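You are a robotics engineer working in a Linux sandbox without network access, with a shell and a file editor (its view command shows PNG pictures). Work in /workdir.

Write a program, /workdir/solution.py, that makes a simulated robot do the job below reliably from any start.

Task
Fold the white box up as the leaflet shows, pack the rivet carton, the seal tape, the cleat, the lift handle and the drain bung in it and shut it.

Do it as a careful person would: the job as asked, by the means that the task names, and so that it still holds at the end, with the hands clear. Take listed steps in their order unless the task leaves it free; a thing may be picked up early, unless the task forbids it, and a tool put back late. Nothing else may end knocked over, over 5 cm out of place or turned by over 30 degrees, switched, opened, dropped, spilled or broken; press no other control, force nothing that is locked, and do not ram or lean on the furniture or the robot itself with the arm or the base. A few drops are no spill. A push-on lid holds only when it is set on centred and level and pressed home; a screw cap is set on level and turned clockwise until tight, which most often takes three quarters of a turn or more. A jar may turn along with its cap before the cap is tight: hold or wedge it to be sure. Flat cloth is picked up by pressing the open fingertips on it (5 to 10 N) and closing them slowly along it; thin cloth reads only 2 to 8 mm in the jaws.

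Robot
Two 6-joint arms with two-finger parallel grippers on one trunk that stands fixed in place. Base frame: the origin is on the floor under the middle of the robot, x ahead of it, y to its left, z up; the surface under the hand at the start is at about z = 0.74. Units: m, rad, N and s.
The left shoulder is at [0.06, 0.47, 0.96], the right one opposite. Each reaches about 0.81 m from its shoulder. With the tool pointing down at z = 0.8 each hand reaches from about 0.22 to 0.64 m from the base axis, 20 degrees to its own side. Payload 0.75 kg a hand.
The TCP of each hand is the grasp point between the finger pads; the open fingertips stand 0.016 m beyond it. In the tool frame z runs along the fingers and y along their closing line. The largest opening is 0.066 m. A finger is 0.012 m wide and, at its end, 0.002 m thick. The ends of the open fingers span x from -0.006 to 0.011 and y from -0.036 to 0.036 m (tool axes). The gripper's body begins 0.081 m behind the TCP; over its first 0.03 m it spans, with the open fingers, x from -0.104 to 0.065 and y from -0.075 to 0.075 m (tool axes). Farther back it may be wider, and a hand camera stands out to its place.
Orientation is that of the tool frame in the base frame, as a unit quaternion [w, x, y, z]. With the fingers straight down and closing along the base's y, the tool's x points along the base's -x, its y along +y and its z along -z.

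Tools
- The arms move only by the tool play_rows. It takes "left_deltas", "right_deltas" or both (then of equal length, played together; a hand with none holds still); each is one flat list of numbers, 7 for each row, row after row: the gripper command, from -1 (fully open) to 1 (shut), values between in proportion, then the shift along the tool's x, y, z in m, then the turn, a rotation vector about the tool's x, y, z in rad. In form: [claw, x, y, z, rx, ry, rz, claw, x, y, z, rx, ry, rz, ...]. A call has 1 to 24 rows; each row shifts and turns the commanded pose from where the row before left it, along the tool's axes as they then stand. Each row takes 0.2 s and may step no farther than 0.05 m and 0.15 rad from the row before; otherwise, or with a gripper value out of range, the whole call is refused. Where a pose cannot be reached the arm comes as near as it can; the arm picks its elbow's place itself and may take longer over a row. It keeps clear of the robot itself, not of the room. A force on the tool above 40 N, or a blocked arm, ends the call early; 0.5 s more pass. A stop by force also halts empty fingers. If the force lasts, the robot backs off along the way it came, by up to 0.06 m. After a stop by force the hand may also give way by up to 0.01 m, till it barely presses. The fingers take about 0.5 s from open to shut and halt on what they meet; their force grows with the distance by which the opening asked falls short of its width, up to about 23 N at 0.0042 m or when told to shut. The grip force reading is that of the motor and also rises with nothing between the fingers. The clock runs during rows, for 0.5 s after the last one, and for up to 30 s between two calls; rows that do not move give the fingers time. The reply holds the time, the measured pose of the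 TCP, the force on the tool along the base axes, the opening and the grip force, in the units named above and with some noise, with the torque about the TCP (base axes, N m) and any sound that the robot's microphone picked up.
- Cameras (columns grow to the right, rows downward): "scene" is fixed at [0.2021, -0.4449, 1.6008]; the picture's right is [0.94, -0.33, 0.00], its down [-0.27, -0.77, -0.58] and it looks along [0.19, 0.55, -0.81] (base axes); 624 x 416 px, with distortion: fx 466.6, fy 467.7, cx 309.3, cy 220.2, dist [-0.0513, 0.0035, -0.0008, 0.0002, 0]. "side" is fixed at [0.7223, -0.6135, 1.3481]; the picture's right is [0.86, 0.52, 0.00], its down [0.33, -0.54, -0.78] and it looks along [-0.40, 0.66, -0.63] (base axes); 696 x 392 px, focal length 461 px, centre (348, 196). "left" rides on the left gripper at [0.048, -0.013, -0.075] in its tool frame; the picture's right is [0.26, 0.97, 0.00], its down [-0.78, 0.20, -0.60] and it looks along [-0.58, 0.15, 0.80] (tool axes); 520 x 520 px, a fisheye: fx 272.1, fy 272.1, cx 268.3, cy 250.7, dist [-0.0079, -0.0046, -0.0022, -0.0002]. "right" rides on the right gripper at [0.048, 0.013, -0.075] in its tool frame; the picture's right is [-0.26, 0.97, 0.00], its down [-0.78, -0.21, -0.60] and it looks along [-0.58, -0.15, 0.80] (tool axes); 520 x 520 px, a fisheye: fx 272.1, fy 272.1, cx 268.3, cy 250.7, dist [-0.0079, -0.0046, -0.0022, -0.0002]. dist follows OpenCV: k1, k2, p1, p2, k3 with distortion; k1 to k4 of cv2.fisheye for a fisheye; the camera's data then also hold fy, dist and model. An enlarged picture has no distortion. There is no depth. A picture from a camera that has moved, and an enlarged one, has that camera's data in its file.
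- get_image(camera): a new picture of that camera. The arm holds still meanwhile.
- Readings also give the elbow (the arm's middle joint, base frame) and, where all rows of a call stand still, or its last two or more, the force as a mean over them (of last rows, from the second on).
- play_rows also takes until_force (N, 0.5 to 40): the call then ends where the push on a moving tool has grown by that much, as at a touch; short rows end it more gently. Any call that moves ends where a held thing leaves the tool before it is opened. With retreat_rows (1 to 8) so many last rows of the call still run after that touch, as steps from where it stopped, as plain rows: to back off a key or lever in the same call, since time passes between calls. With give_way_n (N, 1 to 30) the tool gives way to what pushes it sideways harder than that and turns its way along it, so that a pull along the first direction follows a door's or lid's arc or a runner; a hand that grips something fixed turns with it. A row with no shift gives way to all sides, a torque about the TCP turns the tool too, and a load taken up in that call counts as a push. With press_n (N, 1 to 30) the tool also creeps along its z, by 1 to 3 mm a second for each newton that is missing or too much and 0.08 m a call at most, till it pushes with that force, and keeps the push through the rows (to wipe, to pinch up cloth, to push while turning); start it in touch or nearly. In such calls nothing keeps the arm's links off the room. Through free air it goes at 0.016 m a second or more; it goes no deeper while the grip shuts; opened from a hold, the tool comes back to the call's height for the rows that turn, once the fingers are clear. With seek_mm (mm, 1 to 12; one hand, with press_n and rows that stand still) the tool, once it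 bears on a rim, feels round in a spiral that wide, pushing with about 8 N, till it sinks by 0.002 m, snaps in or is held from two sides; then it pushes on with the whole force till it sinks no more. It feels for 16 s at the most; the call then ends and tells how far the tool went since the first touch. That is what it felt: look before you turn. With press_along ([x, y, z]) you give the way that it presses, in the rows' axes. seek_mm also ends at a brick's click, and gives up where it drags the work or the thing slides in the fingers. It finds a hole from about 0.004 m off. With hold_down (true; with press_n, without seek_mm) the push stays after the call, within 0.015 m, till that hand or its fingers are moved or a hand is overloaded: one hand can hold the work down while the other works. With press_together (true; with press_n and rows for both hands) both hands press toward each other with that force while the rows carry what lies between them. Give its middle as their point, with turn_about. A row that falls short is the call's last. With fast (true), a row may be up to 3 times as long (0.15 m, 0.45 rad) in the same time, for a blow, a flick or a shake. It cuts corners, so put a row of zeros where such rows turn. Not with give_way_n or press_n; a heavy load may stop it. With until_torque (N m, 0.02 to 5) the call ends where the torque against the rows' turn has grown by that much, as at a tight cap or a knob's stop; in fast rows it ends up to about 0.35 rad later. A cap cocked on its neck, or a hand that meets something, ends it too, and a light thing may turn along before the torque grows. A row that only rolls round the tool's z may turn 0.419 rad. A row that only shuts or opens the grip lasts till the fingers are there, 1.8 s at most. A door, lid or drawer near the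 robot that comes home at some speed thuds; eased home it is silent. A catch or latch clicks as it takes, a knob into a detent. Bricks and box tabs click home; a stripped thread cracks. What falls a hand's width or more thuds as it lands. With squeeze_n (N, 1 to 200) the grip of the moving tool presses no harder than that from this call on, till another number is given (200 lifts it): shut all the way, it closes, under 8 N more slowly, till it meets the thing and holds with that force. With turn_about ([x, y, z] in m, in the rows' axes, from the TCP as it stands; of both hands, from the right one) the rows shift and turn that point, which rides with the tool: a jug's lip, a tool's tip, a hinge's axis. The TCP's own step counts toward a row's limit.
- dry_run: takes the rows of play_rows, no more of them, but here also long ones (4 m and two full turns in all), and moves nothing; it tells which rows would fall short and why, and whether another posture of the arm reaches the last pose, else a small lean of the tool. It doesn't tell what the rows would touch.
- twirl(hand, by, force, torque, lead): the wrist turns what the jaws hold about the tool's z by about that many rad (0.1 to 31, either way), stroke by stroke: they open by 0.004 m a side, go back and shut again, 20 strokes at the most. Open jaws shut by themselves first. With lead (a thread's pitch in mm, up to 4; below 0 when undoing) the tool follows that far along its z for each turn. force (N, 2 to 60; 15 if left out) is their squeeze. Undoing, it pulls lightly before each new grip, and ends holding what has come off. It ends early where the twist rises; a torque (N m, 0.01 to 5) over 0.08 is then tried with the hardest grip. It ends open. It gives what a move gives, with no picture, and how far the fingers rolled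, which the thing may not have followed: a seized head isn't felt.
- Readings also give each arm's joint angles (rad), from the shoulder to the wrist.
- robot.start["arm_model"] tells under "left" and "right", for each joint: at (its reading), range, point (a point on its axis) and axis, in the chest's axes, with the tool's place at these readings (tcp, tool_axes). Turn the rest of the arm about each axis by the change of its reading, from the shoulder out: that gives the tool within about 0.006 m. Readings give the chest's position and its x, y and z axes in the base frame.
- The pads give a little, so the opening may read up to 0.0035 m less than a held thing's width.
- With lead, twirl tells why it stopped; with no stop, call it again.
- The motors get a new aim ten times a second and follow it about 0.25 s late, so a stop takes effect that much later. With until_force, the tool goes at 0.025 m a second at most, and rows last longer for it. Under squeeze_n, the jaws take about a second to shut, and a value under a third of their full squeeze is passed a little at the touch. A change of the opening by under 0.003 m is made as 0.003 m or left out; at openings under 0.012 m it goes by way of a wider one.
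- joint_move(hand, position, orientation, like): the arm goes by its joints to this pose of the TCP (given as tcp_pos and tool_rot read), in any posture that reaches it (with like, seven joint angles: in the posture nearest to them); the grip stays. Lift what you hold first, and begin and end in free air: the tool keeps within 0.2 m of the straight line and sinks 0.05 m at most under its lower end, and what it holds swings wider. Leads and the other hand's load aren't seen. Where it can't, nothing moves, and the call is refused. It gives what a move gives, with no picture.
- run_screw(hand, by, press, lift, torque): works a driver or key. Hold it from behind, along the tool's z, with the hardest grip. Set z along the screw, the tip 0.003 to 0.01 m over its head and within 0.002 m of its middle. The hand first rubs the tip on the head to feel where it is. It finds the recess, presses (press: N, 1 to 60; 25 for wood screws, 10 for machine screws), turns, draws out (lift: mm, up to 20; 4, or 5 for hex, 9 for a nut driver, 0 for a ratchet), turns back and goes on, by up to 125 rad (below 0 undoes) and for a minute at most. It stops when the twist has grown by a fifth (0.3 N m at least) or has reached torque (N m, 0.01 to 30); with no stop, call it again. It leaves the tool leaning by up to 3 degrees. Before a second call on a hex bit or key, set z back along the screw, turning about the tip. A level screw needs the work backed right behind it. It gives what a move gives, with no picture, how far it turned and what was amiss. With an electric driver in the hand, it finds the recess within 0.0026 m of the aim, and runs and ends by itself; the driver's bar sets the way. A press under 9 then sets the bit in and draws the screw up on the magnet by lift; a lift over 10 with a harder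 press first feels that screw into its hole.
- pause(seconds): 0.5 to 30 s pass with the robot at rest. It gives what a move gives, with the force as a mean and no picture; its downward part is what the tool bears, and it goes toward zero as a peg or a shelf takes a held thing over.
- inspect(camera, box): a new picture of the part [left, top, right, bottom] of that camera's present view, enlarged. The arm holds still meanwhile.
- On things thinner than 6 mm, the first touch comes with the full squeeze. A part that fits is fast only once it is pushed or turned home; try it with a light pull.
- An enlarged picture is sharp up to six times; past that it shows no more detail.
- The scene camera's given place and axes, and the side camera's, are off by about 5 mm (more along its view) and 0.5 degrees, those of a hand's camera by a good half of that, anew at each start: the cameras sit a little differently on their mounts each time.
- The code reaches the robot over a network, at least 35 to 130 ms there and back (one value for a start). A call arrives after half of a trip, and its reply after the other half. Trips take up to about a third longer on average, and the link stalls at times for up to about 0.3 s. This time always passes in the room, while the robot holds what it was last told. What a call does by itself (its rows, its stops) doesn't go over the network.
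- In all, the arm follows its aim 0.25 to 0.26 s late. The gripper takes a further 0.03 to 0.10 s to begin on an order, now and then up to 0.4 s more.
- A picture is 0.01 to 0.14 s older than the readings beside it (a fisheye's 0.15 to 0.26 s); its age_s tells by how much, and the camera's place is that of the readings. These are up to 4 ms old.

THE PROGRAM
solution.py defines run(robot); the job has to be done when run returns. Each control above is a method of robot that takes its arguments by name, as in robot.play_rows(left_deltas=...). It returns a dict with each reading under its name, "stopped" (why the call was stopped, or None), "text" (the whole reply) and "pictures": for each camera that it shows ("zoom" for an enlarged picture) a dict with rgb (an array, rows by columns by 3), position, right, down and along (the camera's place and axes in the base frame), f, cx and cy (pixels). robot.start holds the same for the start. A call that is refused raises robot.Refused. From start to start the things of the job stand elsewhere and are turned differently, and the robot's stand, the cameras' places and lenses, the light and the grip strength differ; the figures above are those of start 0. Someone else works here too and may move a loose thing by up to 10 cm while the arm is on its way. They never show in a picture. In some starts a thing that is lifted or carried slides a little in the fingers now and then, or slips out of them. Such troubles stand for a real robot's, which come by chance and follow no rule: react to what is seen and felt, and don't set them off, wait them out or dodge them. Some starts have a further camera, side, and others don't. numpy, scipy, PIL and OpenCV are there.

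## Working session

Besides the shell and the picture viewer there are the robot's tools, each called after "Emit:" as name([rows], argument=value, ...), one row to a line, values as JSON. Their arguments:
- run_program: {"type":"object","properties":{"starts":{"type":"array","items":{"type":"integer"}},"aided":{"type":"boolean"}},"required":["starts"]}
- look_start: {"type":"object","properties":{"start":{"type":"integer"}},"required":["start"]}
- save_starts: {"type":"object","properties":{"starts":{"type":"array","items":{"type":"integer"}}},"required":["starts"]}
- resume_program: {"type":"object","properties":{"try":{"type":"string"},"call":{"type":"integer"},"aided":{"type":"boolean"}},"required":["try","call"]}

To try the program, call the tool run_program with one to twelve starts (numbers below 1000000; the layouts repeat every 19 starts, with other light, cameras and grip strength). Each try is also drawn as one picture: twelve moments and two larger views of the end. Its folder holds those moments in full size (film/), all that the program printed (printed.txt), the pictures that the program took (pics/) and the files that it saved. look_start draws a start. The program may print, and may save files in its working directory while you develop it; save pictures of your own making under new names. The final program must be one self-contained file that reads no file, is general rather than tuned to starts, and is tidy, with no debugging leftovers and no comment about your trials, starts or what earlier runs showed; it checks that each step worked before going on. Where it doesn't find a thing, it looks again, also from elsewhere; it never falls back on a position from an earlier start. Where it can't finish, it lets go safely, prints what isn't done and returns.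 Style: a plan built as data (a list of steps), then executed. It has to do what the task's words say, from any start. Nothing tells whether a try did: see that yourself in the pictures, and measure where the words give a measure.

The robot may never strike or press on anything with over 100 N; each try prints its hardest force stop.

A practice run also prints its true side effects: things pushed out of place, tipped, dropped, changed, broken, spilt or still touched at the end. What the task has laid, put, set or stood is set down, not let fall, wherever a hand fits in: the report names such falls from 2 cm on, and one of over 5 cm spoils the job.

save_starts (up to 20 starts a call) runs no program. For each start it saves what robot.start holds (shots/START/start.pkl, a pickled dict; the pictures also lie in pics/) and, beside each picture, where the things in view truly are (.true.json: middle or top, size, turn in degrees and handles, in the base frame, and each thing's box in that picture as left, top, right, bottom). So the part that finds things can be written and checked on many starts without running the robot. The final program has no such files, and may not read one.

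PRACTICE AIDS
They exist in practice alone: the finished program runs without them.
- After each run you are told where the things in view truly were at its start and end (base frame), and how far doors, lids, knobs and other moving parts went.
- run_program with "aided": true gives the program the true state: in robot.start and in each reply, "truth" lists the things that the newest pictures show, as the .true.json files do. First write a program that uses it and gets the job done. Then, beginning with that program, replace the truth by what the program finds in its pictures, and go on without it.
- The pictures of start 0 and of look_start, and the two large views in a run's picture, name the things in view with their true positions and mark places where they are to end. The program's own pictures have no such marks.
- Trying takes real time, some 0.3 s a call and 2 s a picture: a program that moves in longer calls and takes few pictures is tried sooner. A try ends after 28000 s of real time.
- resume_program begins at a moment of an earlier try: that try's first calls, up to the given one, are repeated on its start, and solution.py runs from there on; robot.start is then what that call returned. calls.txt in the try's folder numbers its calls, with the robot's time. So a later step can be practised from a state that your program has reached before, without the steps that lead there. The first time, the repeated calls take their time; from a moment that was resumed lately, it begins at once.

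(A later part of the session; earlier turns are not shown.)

View /workdir/pics/a.png

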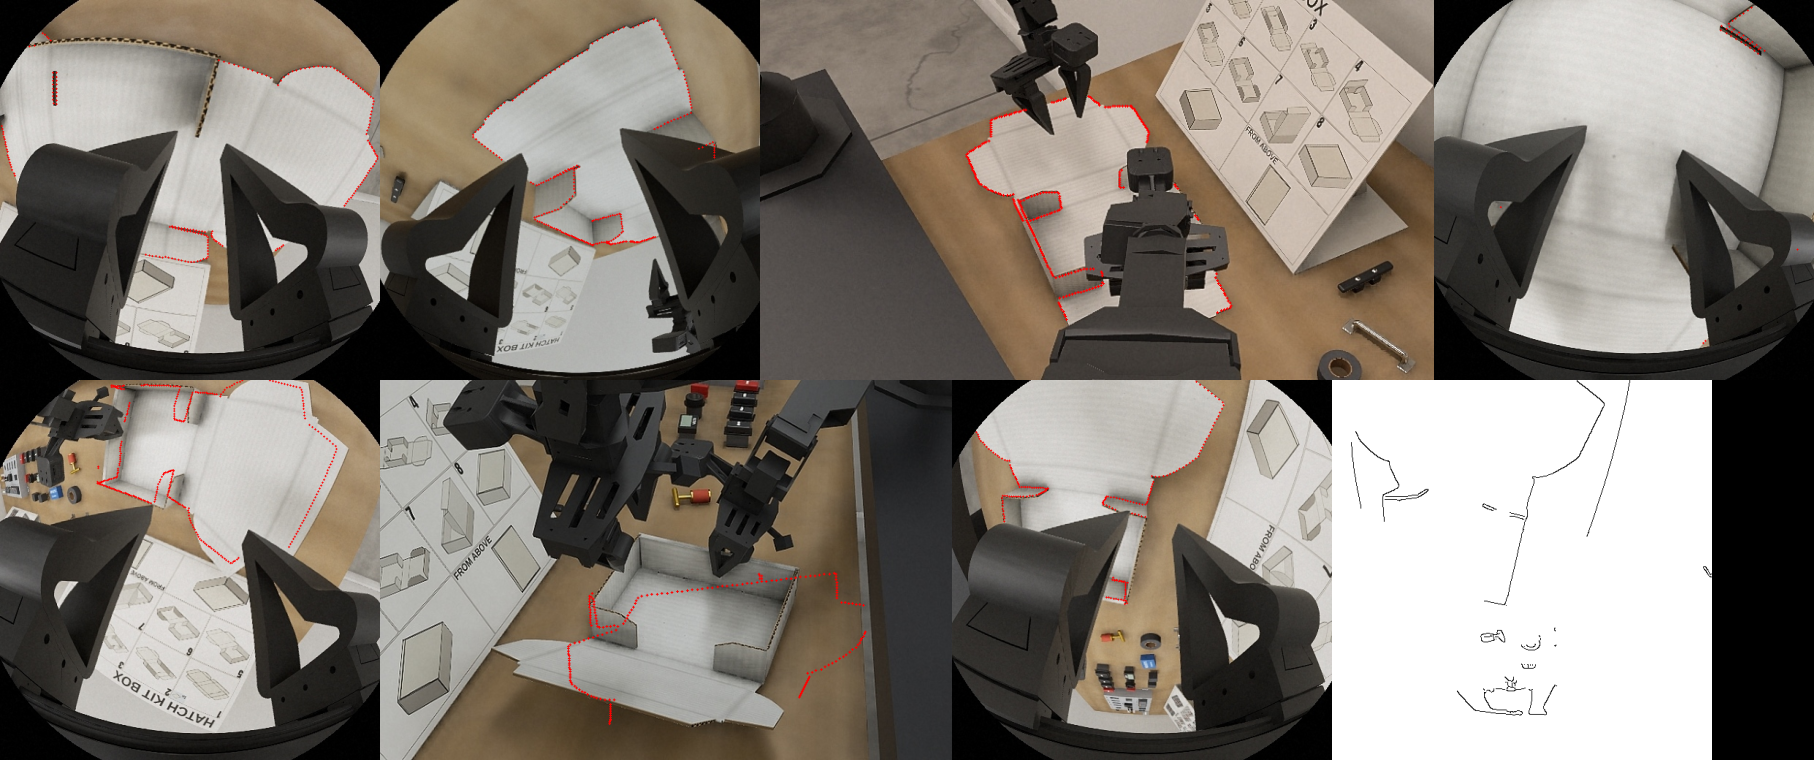

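```bash
cd /workdir; cat > /tmp/t.py <<'EOF'
exec(open('/workdir/dev/load.py').read())
j,log=load('041')
for n in range(303,311):
    if n in log and log[n]['kind']=='move':
        r=log[n]['r']; q=ik('left',read_pose(r,'left')); B=body('left',q,0.002); k=2*len(FINGER)+len(HOUSING)
        t,J,_=chain('left',q)
        up=np.c_[along_edges([J[0]-[0,0,.12],J[0],J[2]],[(0,1),(1,2)],.02)]; fo=along_edges([J[2],J[3]],[(0,1)],.02)[:-4]
        print(n,q,read_joints(r,'left'),ik('left',log[n]['aims']['left']),r['left_ft_force'],round(off_deck(B),3),round(cdist(B[:k,:3],up).min(),3),round(cdist(B[:k,:3],fo).min(),3))
exec(open('/workdir/dev/tscan.py').read())
st={**tray,'back':42}
for p in (22,32):
    for s in (-1,1):
        print('wing',s,p); scan(lambda b:dict(right=wall_grip(pitched(b,p),20),left=wing_turn(pitched(b,p),s,(0,20,40,60,80,120,155))),st=st)
EOF
python3 /tmp/t.py; ls runs/041*/film
```

```text
303 [-0.01  0.29  2.53  1.2   1.05  2.01] [-0.01  0.29  2.53  1.21  1.05  2.01] [-0.02  0.27  2.54  1.2   1.05  2.02] [1.0, 0.8, 1.3] 0.042 0.111 0.096
304 [-0.01  0.29  2.53  1.21  1.05  2.01] [-0.01  0.29  2.53  1.21  1.05  2.01] [-0.02  0.27  2.54  1.2   1.05  2.02] [0.9, 0.3, 1.2] 0.042 0.11 0.096
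305 [0.12 0.12 2.52 1.17 0.94 3.04] [0.13 0.12 2.52 1.17 0.94 3.04] [ 0.28  0.37  1.92  0.54  1.28 -1.09] [-2.5, 1.7, -2.4] 0.065 0.148 0.095
306 [0.13 0.12 2.52 1.17 0.94 3.05] [0.13 0.12 2.52 1.17 0.94 3.05] [ 0.21  0.54  1.78  0.59  1.48 -0.82] [-2.6, 1.2, -1.3] 0.065 0.149 0.098
309 [-0.14  0.46  2.57  1.36  1.22  1.84] [-0.14  0.46  2.57  1.36  1.22  1.84] [ 0.26  0.05  2.33  0.8   0.88 -2.01] [-2.7, 0.0, 0.9] 0.026 0.095 0.096
310 [-0.11  0.82  2.18  1.09  1.54  1.24] [-0.11  0.82  2.18  1.09  1.54  1.23] [-0.32  0.38  2.54  1.16  1.28  1.92] [2.2, -0.7, 3.3] 0.048 0.177 0.1
wing -1 22
  9 0.39 0.08 0 box 10; right things 9@0, right joints 9@0, left joints 21@0 # 5
  15 0.36 0.13 0 box 23; right joints 15@0, left joints 16@0, right things 30@0 # 4
  9 0.36 0.18 12 box 9; right joints 12@0, left joints 27@0, right things 30@0 # 2
wing 1 22
  13 0.36 0.08 -15 box 13; right things 13@0, left joints 14@3, right joints 17@0 # 7
  15 0.36 0.13 0 box 23; right joints 15@0, left joints 24@6, right things 30@0 # 6
  13 0.36 0.18 0 box 25; right joints 13@0, left joints 22@6, right things 30@0 # 6
wing -1 32
  5 0.36 0.08 -15 box 13; right joints 5@0, right things 9@0, left joints 13@6 # 1
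  9 0.36 0.13 -15 box 13; left joints 9@0, right joints 10@0, right things 16@0 # 1
  8 0.39 0.18 0 box 8; right joints 8@0, right things 19@0, left joints 20@6 # 4
wing 1 32
  3 0.33 0.08 -15 box 14; left joints 3@3, right deck 3@0, right joints 7@0 # 0
  7 0.36 0.13 -15 box 13; left joints 7@3, right joints 10@0, right things 16@0 # 1
  13 0.36 0.18 -15 box 13; right joints 16@0, left joints 22@3, right things 25@0 # 5
00_446s.png
01_446s.png
02_469s.png
03_469s.png
04_469s.png
05_496s.png
06_496s.png
07_526s.png
08_526s.png
09_526s.png
10_551s.png
11_551s.png
```

View /workdir/runs/041_start8/film.png

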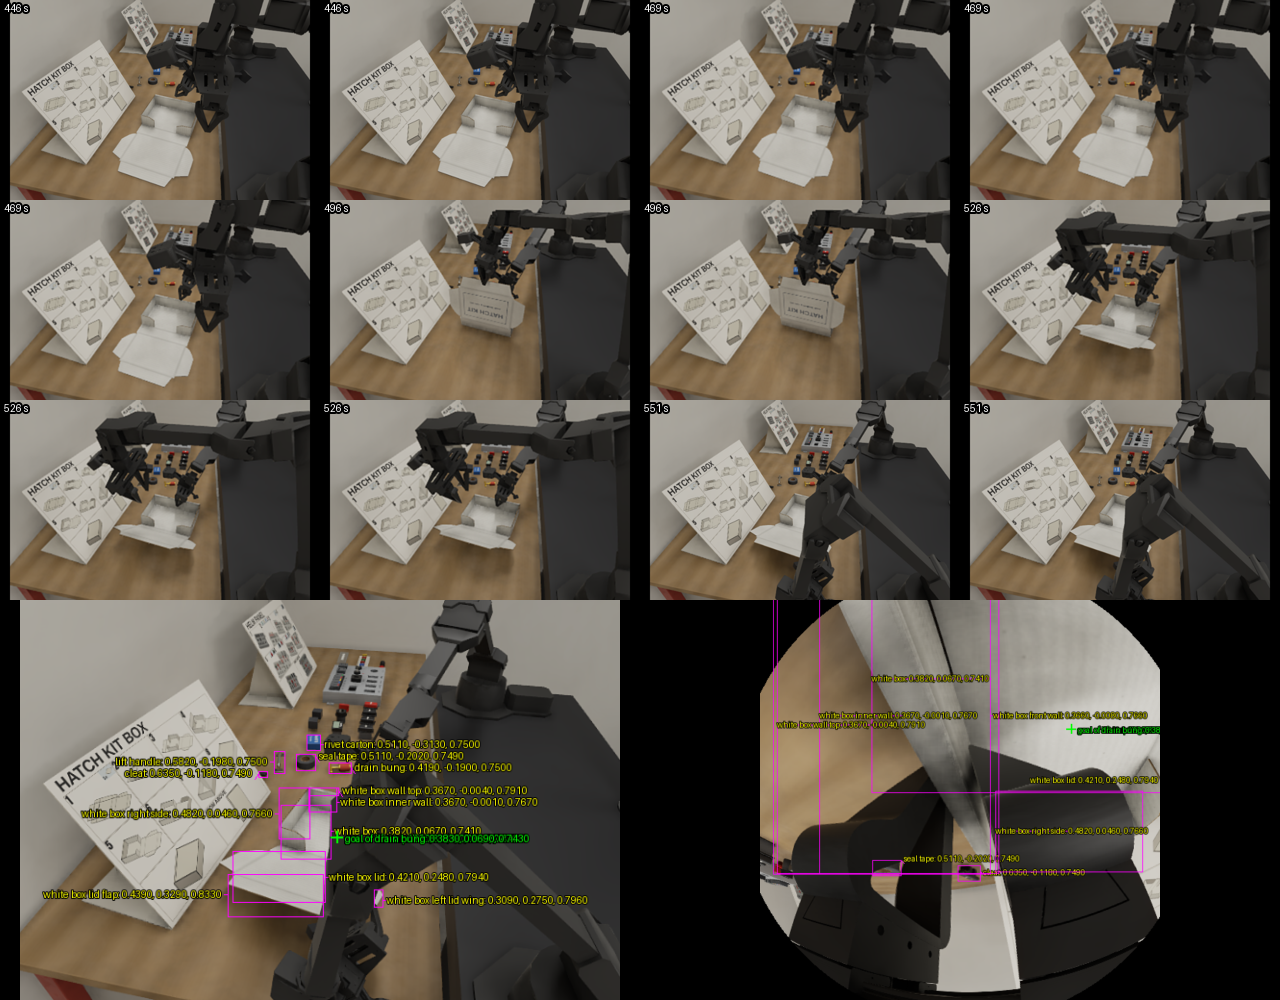

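```bash
cd /workdir
cat > /tmp/e.py <<'EOF'
exec(open('/workdir/dev/ed.py').read())
ed('rig','''            stop = self.reply["stopped"]
''','''            stop = self.reply["stopped"] or "out of reach" in self.reply["text"] and "a hand could not reach"
''','''        self.trim.update(trims or {})
        while todo:''','''        for h in paths:
            angles = np.array([q[h]] + [self.joints_for(h, station[h]) for station in todo])
            if np.abs(np.diff(angles, axis=0)).max() > 2:
                raise Trouble(f"the {h} wrist cannot turn that far")
        self.trim.update(trims or {})
        while todo:''')
put('moves','''
def pitched(box, degrees):
    """The box tipped up on its front edge."""
    other, edge, turn = box.copy(), np.array([0, -0.078, 0]), rx(np.radians(degrees) - np.arcsin(box.t[2, 1]))
    other.t = box.t @ pose(edge - turn @ edge, turn)
    return other
''')
put('job','''
    def watch(self, cameras, shift=0.012, loose={}):
        """Fit the box to new pictures."""
        rig, views = self.rig, []
        balls = box_balls(self.box)[:, :3]
        middle = (balls.min(0) + balls.max(0)) / 2
        for name in cameras:
            views.append(rig.look(name) if name in HANDS else rig.look(name, middle, shift + np.linalg.norm(balls - middle, axis=1).max()))
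        matched, sought = locate(self.box, views, shift, loose)
        compare(views, matched, sought, loose)

    def pitch(self, degrees):
        steps = np.linspace(np.degrees(np.arcsin(self.box.t[2, 1])), degrees, 4)
        self.rig.move(rest=1, right=[wall_grip(pitched(self.box, a), 20).but(push=-3 * UP) for a in steps])
        self.box = pitched(self.box, degrees)

    def stand_lid(self):
        rig, flat = self.rig, pitched(self.box, 0)
        self.take("left", flap_turn(self.box, [(0, 0, 0)])[0], 0.064)
        steps = [(pitched(flat, 19 - 19 * k), (35 * k, 0, 0)) for k in (0.33, 0.66, 1)]
        rig.move(right=[wall_grip(box, 20).but(push=-4 * UP) for box, _ in steps], left=[flap_turn(box, [p])[0] for box, p in steps])
        self.box = flat
        rig.move(left=flap_turn(flat, np.linspace((35, 0, 0), (88, 14, 0), 6)))
        rig.wait(3)
        show("back up"), peek(0, 60, 0.2, w=100)
        rig.move(left=flap_turn(flat, np.linspace((88, 14, 0), (43, 0, 0), 5)))
        self.let_go("left", 0.05)
        self.box = flat.copy({"back": 43})
        self.watch(["scene", "left"], loose={"back": (10, 80)})

    def fold_wing(self, s):
        rig, name = self.rig, SIDES[s] + " wing"
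        self.reach_in("left", wing_turn(self.box, s, [self.box[name]])[0], 0.045)
        self.watch(["scene", "left"], loose={"back": (25, 65)})
        path = wing_turn(self.box, s, np.linspace(self.box[name], 158, 10))
        self.take("left", path[0], 0.045)
        rig.move(speed=0.07, left=path)
        rig.wait(3)
        show(name), peek(0, 60, 0.2, ["scene", "side"], w=100)
        rig.move(speed=0.07, left=wing_turn(self.box, s, (140, 120, 105, 90)))
        self.let_go("left", 0.025)
        self.box[name] = 88
        self.watch(["scene", "left"], loose={"back": (10, 80), "flap": (-40, 10), name: (0, 120)})

    def fold_flap(self):
        rig = self.rig

        def now():
            return [self.box[n] for n in ("back", "lid", "flap")]

        self.reach_in("left", flap_turn(self.box, [now()])[0], 0.05)
        self.watch(["scene", "left"], loose={"back": (15, 65)})
        self.take("left", flap_turn(self.box, [now()])[0], 0.05)
        rig.move(left=flap_turn(self.box, np.linspace(now(), (35, 0, 118), 9)))
        rig.wait(3)
        show("flap"), peek(0, 60, 0.2, ["scene", "side"], w=100)
        rig.move(left=flap_turn(self.box, np.linspace((35, 0, 118), (42, 0, 66), 5)))
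        self.let_go("left", 0.03)
        self.box["flap"] = 66
        self.watch(["scene", "left"], loose={"back": (10, 80), "flap": (0, 110)})
''')
cut('devtools','compare','aid')
open('/workdir/dev/devtools.py','a').write('''
def compare(views, matched, sought, loose):
    T = [t for e in JOB.rig.robot.log[-len(views):] for t in e.get('truth') or []]
    JOB.rig.robot.truth = list({t['name']: t for t in T}.values())
    print('    seen', JOB.rig.robot.n, f'{matched.sum()}/{sought.sum()}', *[f'{short(n)}~{JOB.box[n]:.0f}' for n in loose], truth_line(True))
''')
EOF
python3 /tmp/e.py; cat > dev/e14.py <<'EOF'
def experiment(j):
    j.stand_lid(); snap('stand'); j.lift('left',by=0.09); j.pitch(22)
    for s in (1,-1): j.fold_wing(s); snap('wing')
    j.pitch(0); j.fold_flap()
EOF
python3 dev/mk.py e14 041 273; python3 dev/dry.py
```

```text
== stand
== wing
== wing
== end
cpu 0
```

```bash
cd /workdir; ls; wc -l dev/*.py | tail -40
```

```text
dev
pics
runs
shots
solution.py
start0
    18 dev/dry.py
    20 dev/e1.py
     5 dev/e10.py
    27 dev/e11.py
    12 dev/e12.py
    12 dev/e13.py
     4 dev/e14.py
    20 dev/e2.py
    13 dev/e3.py
    16 dev/e4.py
    22 dev/e5.py
    16 dev/e6.py
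    36 dev/e7.py
    30 dev/e8.py
    20 dev/e9.py
    24 dev/ed.py
    16 dev/fing0.py
    46 dev/fing1.py
    57 dev/flatfit.py
    13 dev/geo0.py
   297 dev/job.py
    18 dev/kin0.py
    14 dev/load.py
     6 dev/mk.py
    14 dev/mont.py
   133 dev/moves.py
    21 dev/off.py
    21 dev/rect0.py
   200 dev/rig.py
    12 dev/sag0.py
    32 dev/sag1.py
    16 dev/sag2.py
    13 dev/sag3.py
    35 dev/simple.py
    18 dev/t_top.py
    23 dev/t_vis.py
     8 dev/tscan.py
   397 dev/vision.py
    24 dev/vt.py
  2158 total
```

Emit:
resume_program(try="041_start8", call=273, aided=true)

```text
start 8: the program ran to its end; ended at 521 s after 28 calls; force stops 0; side effects: kit box front is still touched; kit box inner is still touched; picture: runs/042_start8/film.png
truly, at the start (base frame, m): white box middle [0.414, 0.066, 0.741], turned -7.0 degrees; rivet carton middle [0.511, -0.313, 0.75], turned 100.0 degrees; white box inside top [0.415, 0.068, 0.743], turned -7.0 degrees; seal tape middle [0.511, -0.202, 0.749], turned 89.0 degrees; cleat middle [0.635, -0.118, 0.749], turned 175.0 degrees; lift handle middle [0.582, -0.198, 0.75], turned 102.0 degrees; drain bung middle [0.419, -0.19, 0.75], turned 17.0 degrees; lamp rocker middle [0.37, -0.38, 0.759], turned -87.0 degrees; voltmeter middle [0.455, -0.395, 0.754], turned -86.0 degrees; lamp rocker middle [0.37, -0.436, 0.759], turned -94.0 degrees; cube relay middle [0.53, -0.405, 0.758], turned -85.0 degrees; power outlet barrel middle [0.455, -0.47, 0.76], turned -90.0 degrees; lamp rocker middle [0.37, -0.492, 0.759], turned -88.0 degrees; white box left side middle [0.289, 0.081, 0.741], turned to 0.0 degrees (shut 90.0, open 0.0); cube relay middle [0.53, -0.471, 0.758], turned -93.0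 degrees; white box left front ear middle [0.277, -0.021, 0.741], turned to -0.0 degrees (shut 90.0, open 0.0)
truly, at the end (base frame, m): white box middle [0.372, 0.06, 0.769], turned -11.0 degrees; rivet carton middle [0.511, -0.313, 0.75], turned 100.0 degrees; white box inside top [0.372, 0.061, 0.771], turned -11.0 degrees; seal tape middle [0.511, -0.202, 0.749], turned 89.0 degrees; cleat middle [0.635, -0.118, 0.749], turned 175.0 degrees; lift handle middle [0.582, -0.198, 0.75], turned 102.0 degrees; drain bung middle [0.419, -0.19, 0.75], turned 17.0 degrees; white box inner wall middle [0.358, -0.013, 0.768], turned to 98.4 degrees (shut 90.0, open 0.0); white box front wall middle [0.357, -0.019, 0.765], turned to 89.6 degrees (shut 90.0, open 0.0); white box wall top middle [0.356, -0.024, 0.789], turned to 82.1 degrees (shut 90.0, open 0.0); white box right front ear middle [0.429, -0.029, 0.766], turned to 89.6 degrees (shut 90.0, open 0.0); white box right lid wing middle [0.49, 0.162, 0.911], turned to 88.3 degrees (shut 90.0, open 0.0); white box lid flap middle [0.406, 0.241, 0.976], turned to 1.0 degrees (shut 90.0, open 0.0); white box left side middle [0.271, 0.07, 0.792], turned to 89.9 degrees (shut 90.0, open 0.0); white box right side middle [0.471, 0.033, 0.792], turned to 88.9 degrees (shut 90.0, open 0.0); white box lid middle [0.397, 0.193, 0.899], turned to -1.6 degrees (shut 90.0, open 0.0)
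truly, parts that move: white box left side turns from 90 (shut) to 0 (open) degrees: 0 at the start, 0 to 90 on the way, 89.9 at the end; white box left front ear turns from 90 (shut) to 0 (open) degrees: -0 at the start, -0 to 89.6 on the way, 89.6 at the end; white box wall top turns from 90 (shut) to 0 (open) degrees: 81.5 at the start, 81.5 to 82.1 on the way, 82.1 at the end; white box inner wall turns from 90 (shut) to 0 (open) degrees: 97.6 at the start, 97.6 to 98.5 on the way, 98.4 at the end; white box front wall turns from 90 (shut) to 0 (open) degrees: 89.5 at the start, 89.5 to 90.5 on the way, 89.6 at the end; white box right side turns from 90 (shut) to 0 (open) degrees: 88.9 at the start, 88.9 to 88.9 on the way, 88.9 at the end; white box left back ear turns from 90 (shut) to 0 (open) degrees: 87.5 at the start, 87.5 to 88.3 on the way, 88.3 at the end; white box right back ear turns from 90 (shut) to 0 (open) degrees: 86.9 at the start, 86.9 to 87.7 on the way, 87.6 at the end
```

```bash
cd /workdir; bash dev/o.sh 5 330
```

```text
runs/042_start8
280 back up | l [  1.4  49.4 215.6] e[1.4 5.4 4.2] F[-3.7  5.1  0.8] g2.0 | r [ -8.5 -74.8  18.5] e[ 1.5 -1.8 -1.5] F[-0.4 -5.9  5.1] g8.5
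    pic 281 box off [ 0 -1  1] 1 back=88 far=89 flap=2 front=90 inner=98 lid=12 near=90 top=82
    seen 285 334/488 back~40 box off [ 5 -1  1] 0 far=89 fbe=88 front=90 inner=98(96) nbe=88 near=90 nfe=90 top=82(85)
== snap 285 stand t=496.4
    seen 290 177/346 back~36 box off [ 2 -2  0] 0 tilt 21 far=89 ffe=90 front=90 inner=98 nbe=88 near=90 nfe=90 top=82(87)
295 far wing | l [ 69.3 146.5 201. ] e[1.1 5.4 0.6] F[ 5.3 -2.4  0.3] g2.4 | r [ -7.5 -75.9  19.4] e[ 1.2 -2.8 -1.1] F[0.4 3.  1. ] g8.5
    pic 297 box off [ 3 -2  0] -1 tilt 21 ffe=90 flap=-32 front=90 fw=154 inner=98 near=90 nfe=90 top=82
    seen 301 204/348 back~36 flap~-1 fw~88 box off [ 5 -3  0] -0 tilt 21 far=89 ffe=90 front=90 fw=88 inner=98 lid=-2(1) near=90 nfe=90 top=82(87)
== snap 301 wing t=521.0
  ?? call 302 (-16, 'left joints', 18) fold_wing>reach_in>go
  File "solution.py", line 816, in travel
    self.move(speed=0.2, rest=1, squeeze=squeeze, **{hand: best[1]})
  File "solution.py", line 1393, in move_checked
    return _move(self, speed, rest, trims, squeeze, **paths)
  File "solution.py", line 777, in move
    raise Trouble(f"the {h} wrist cannot turn that far")
<run_path>.Trouble: the left wrist cannot turn that far

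== snap 301 end t=521.0
```

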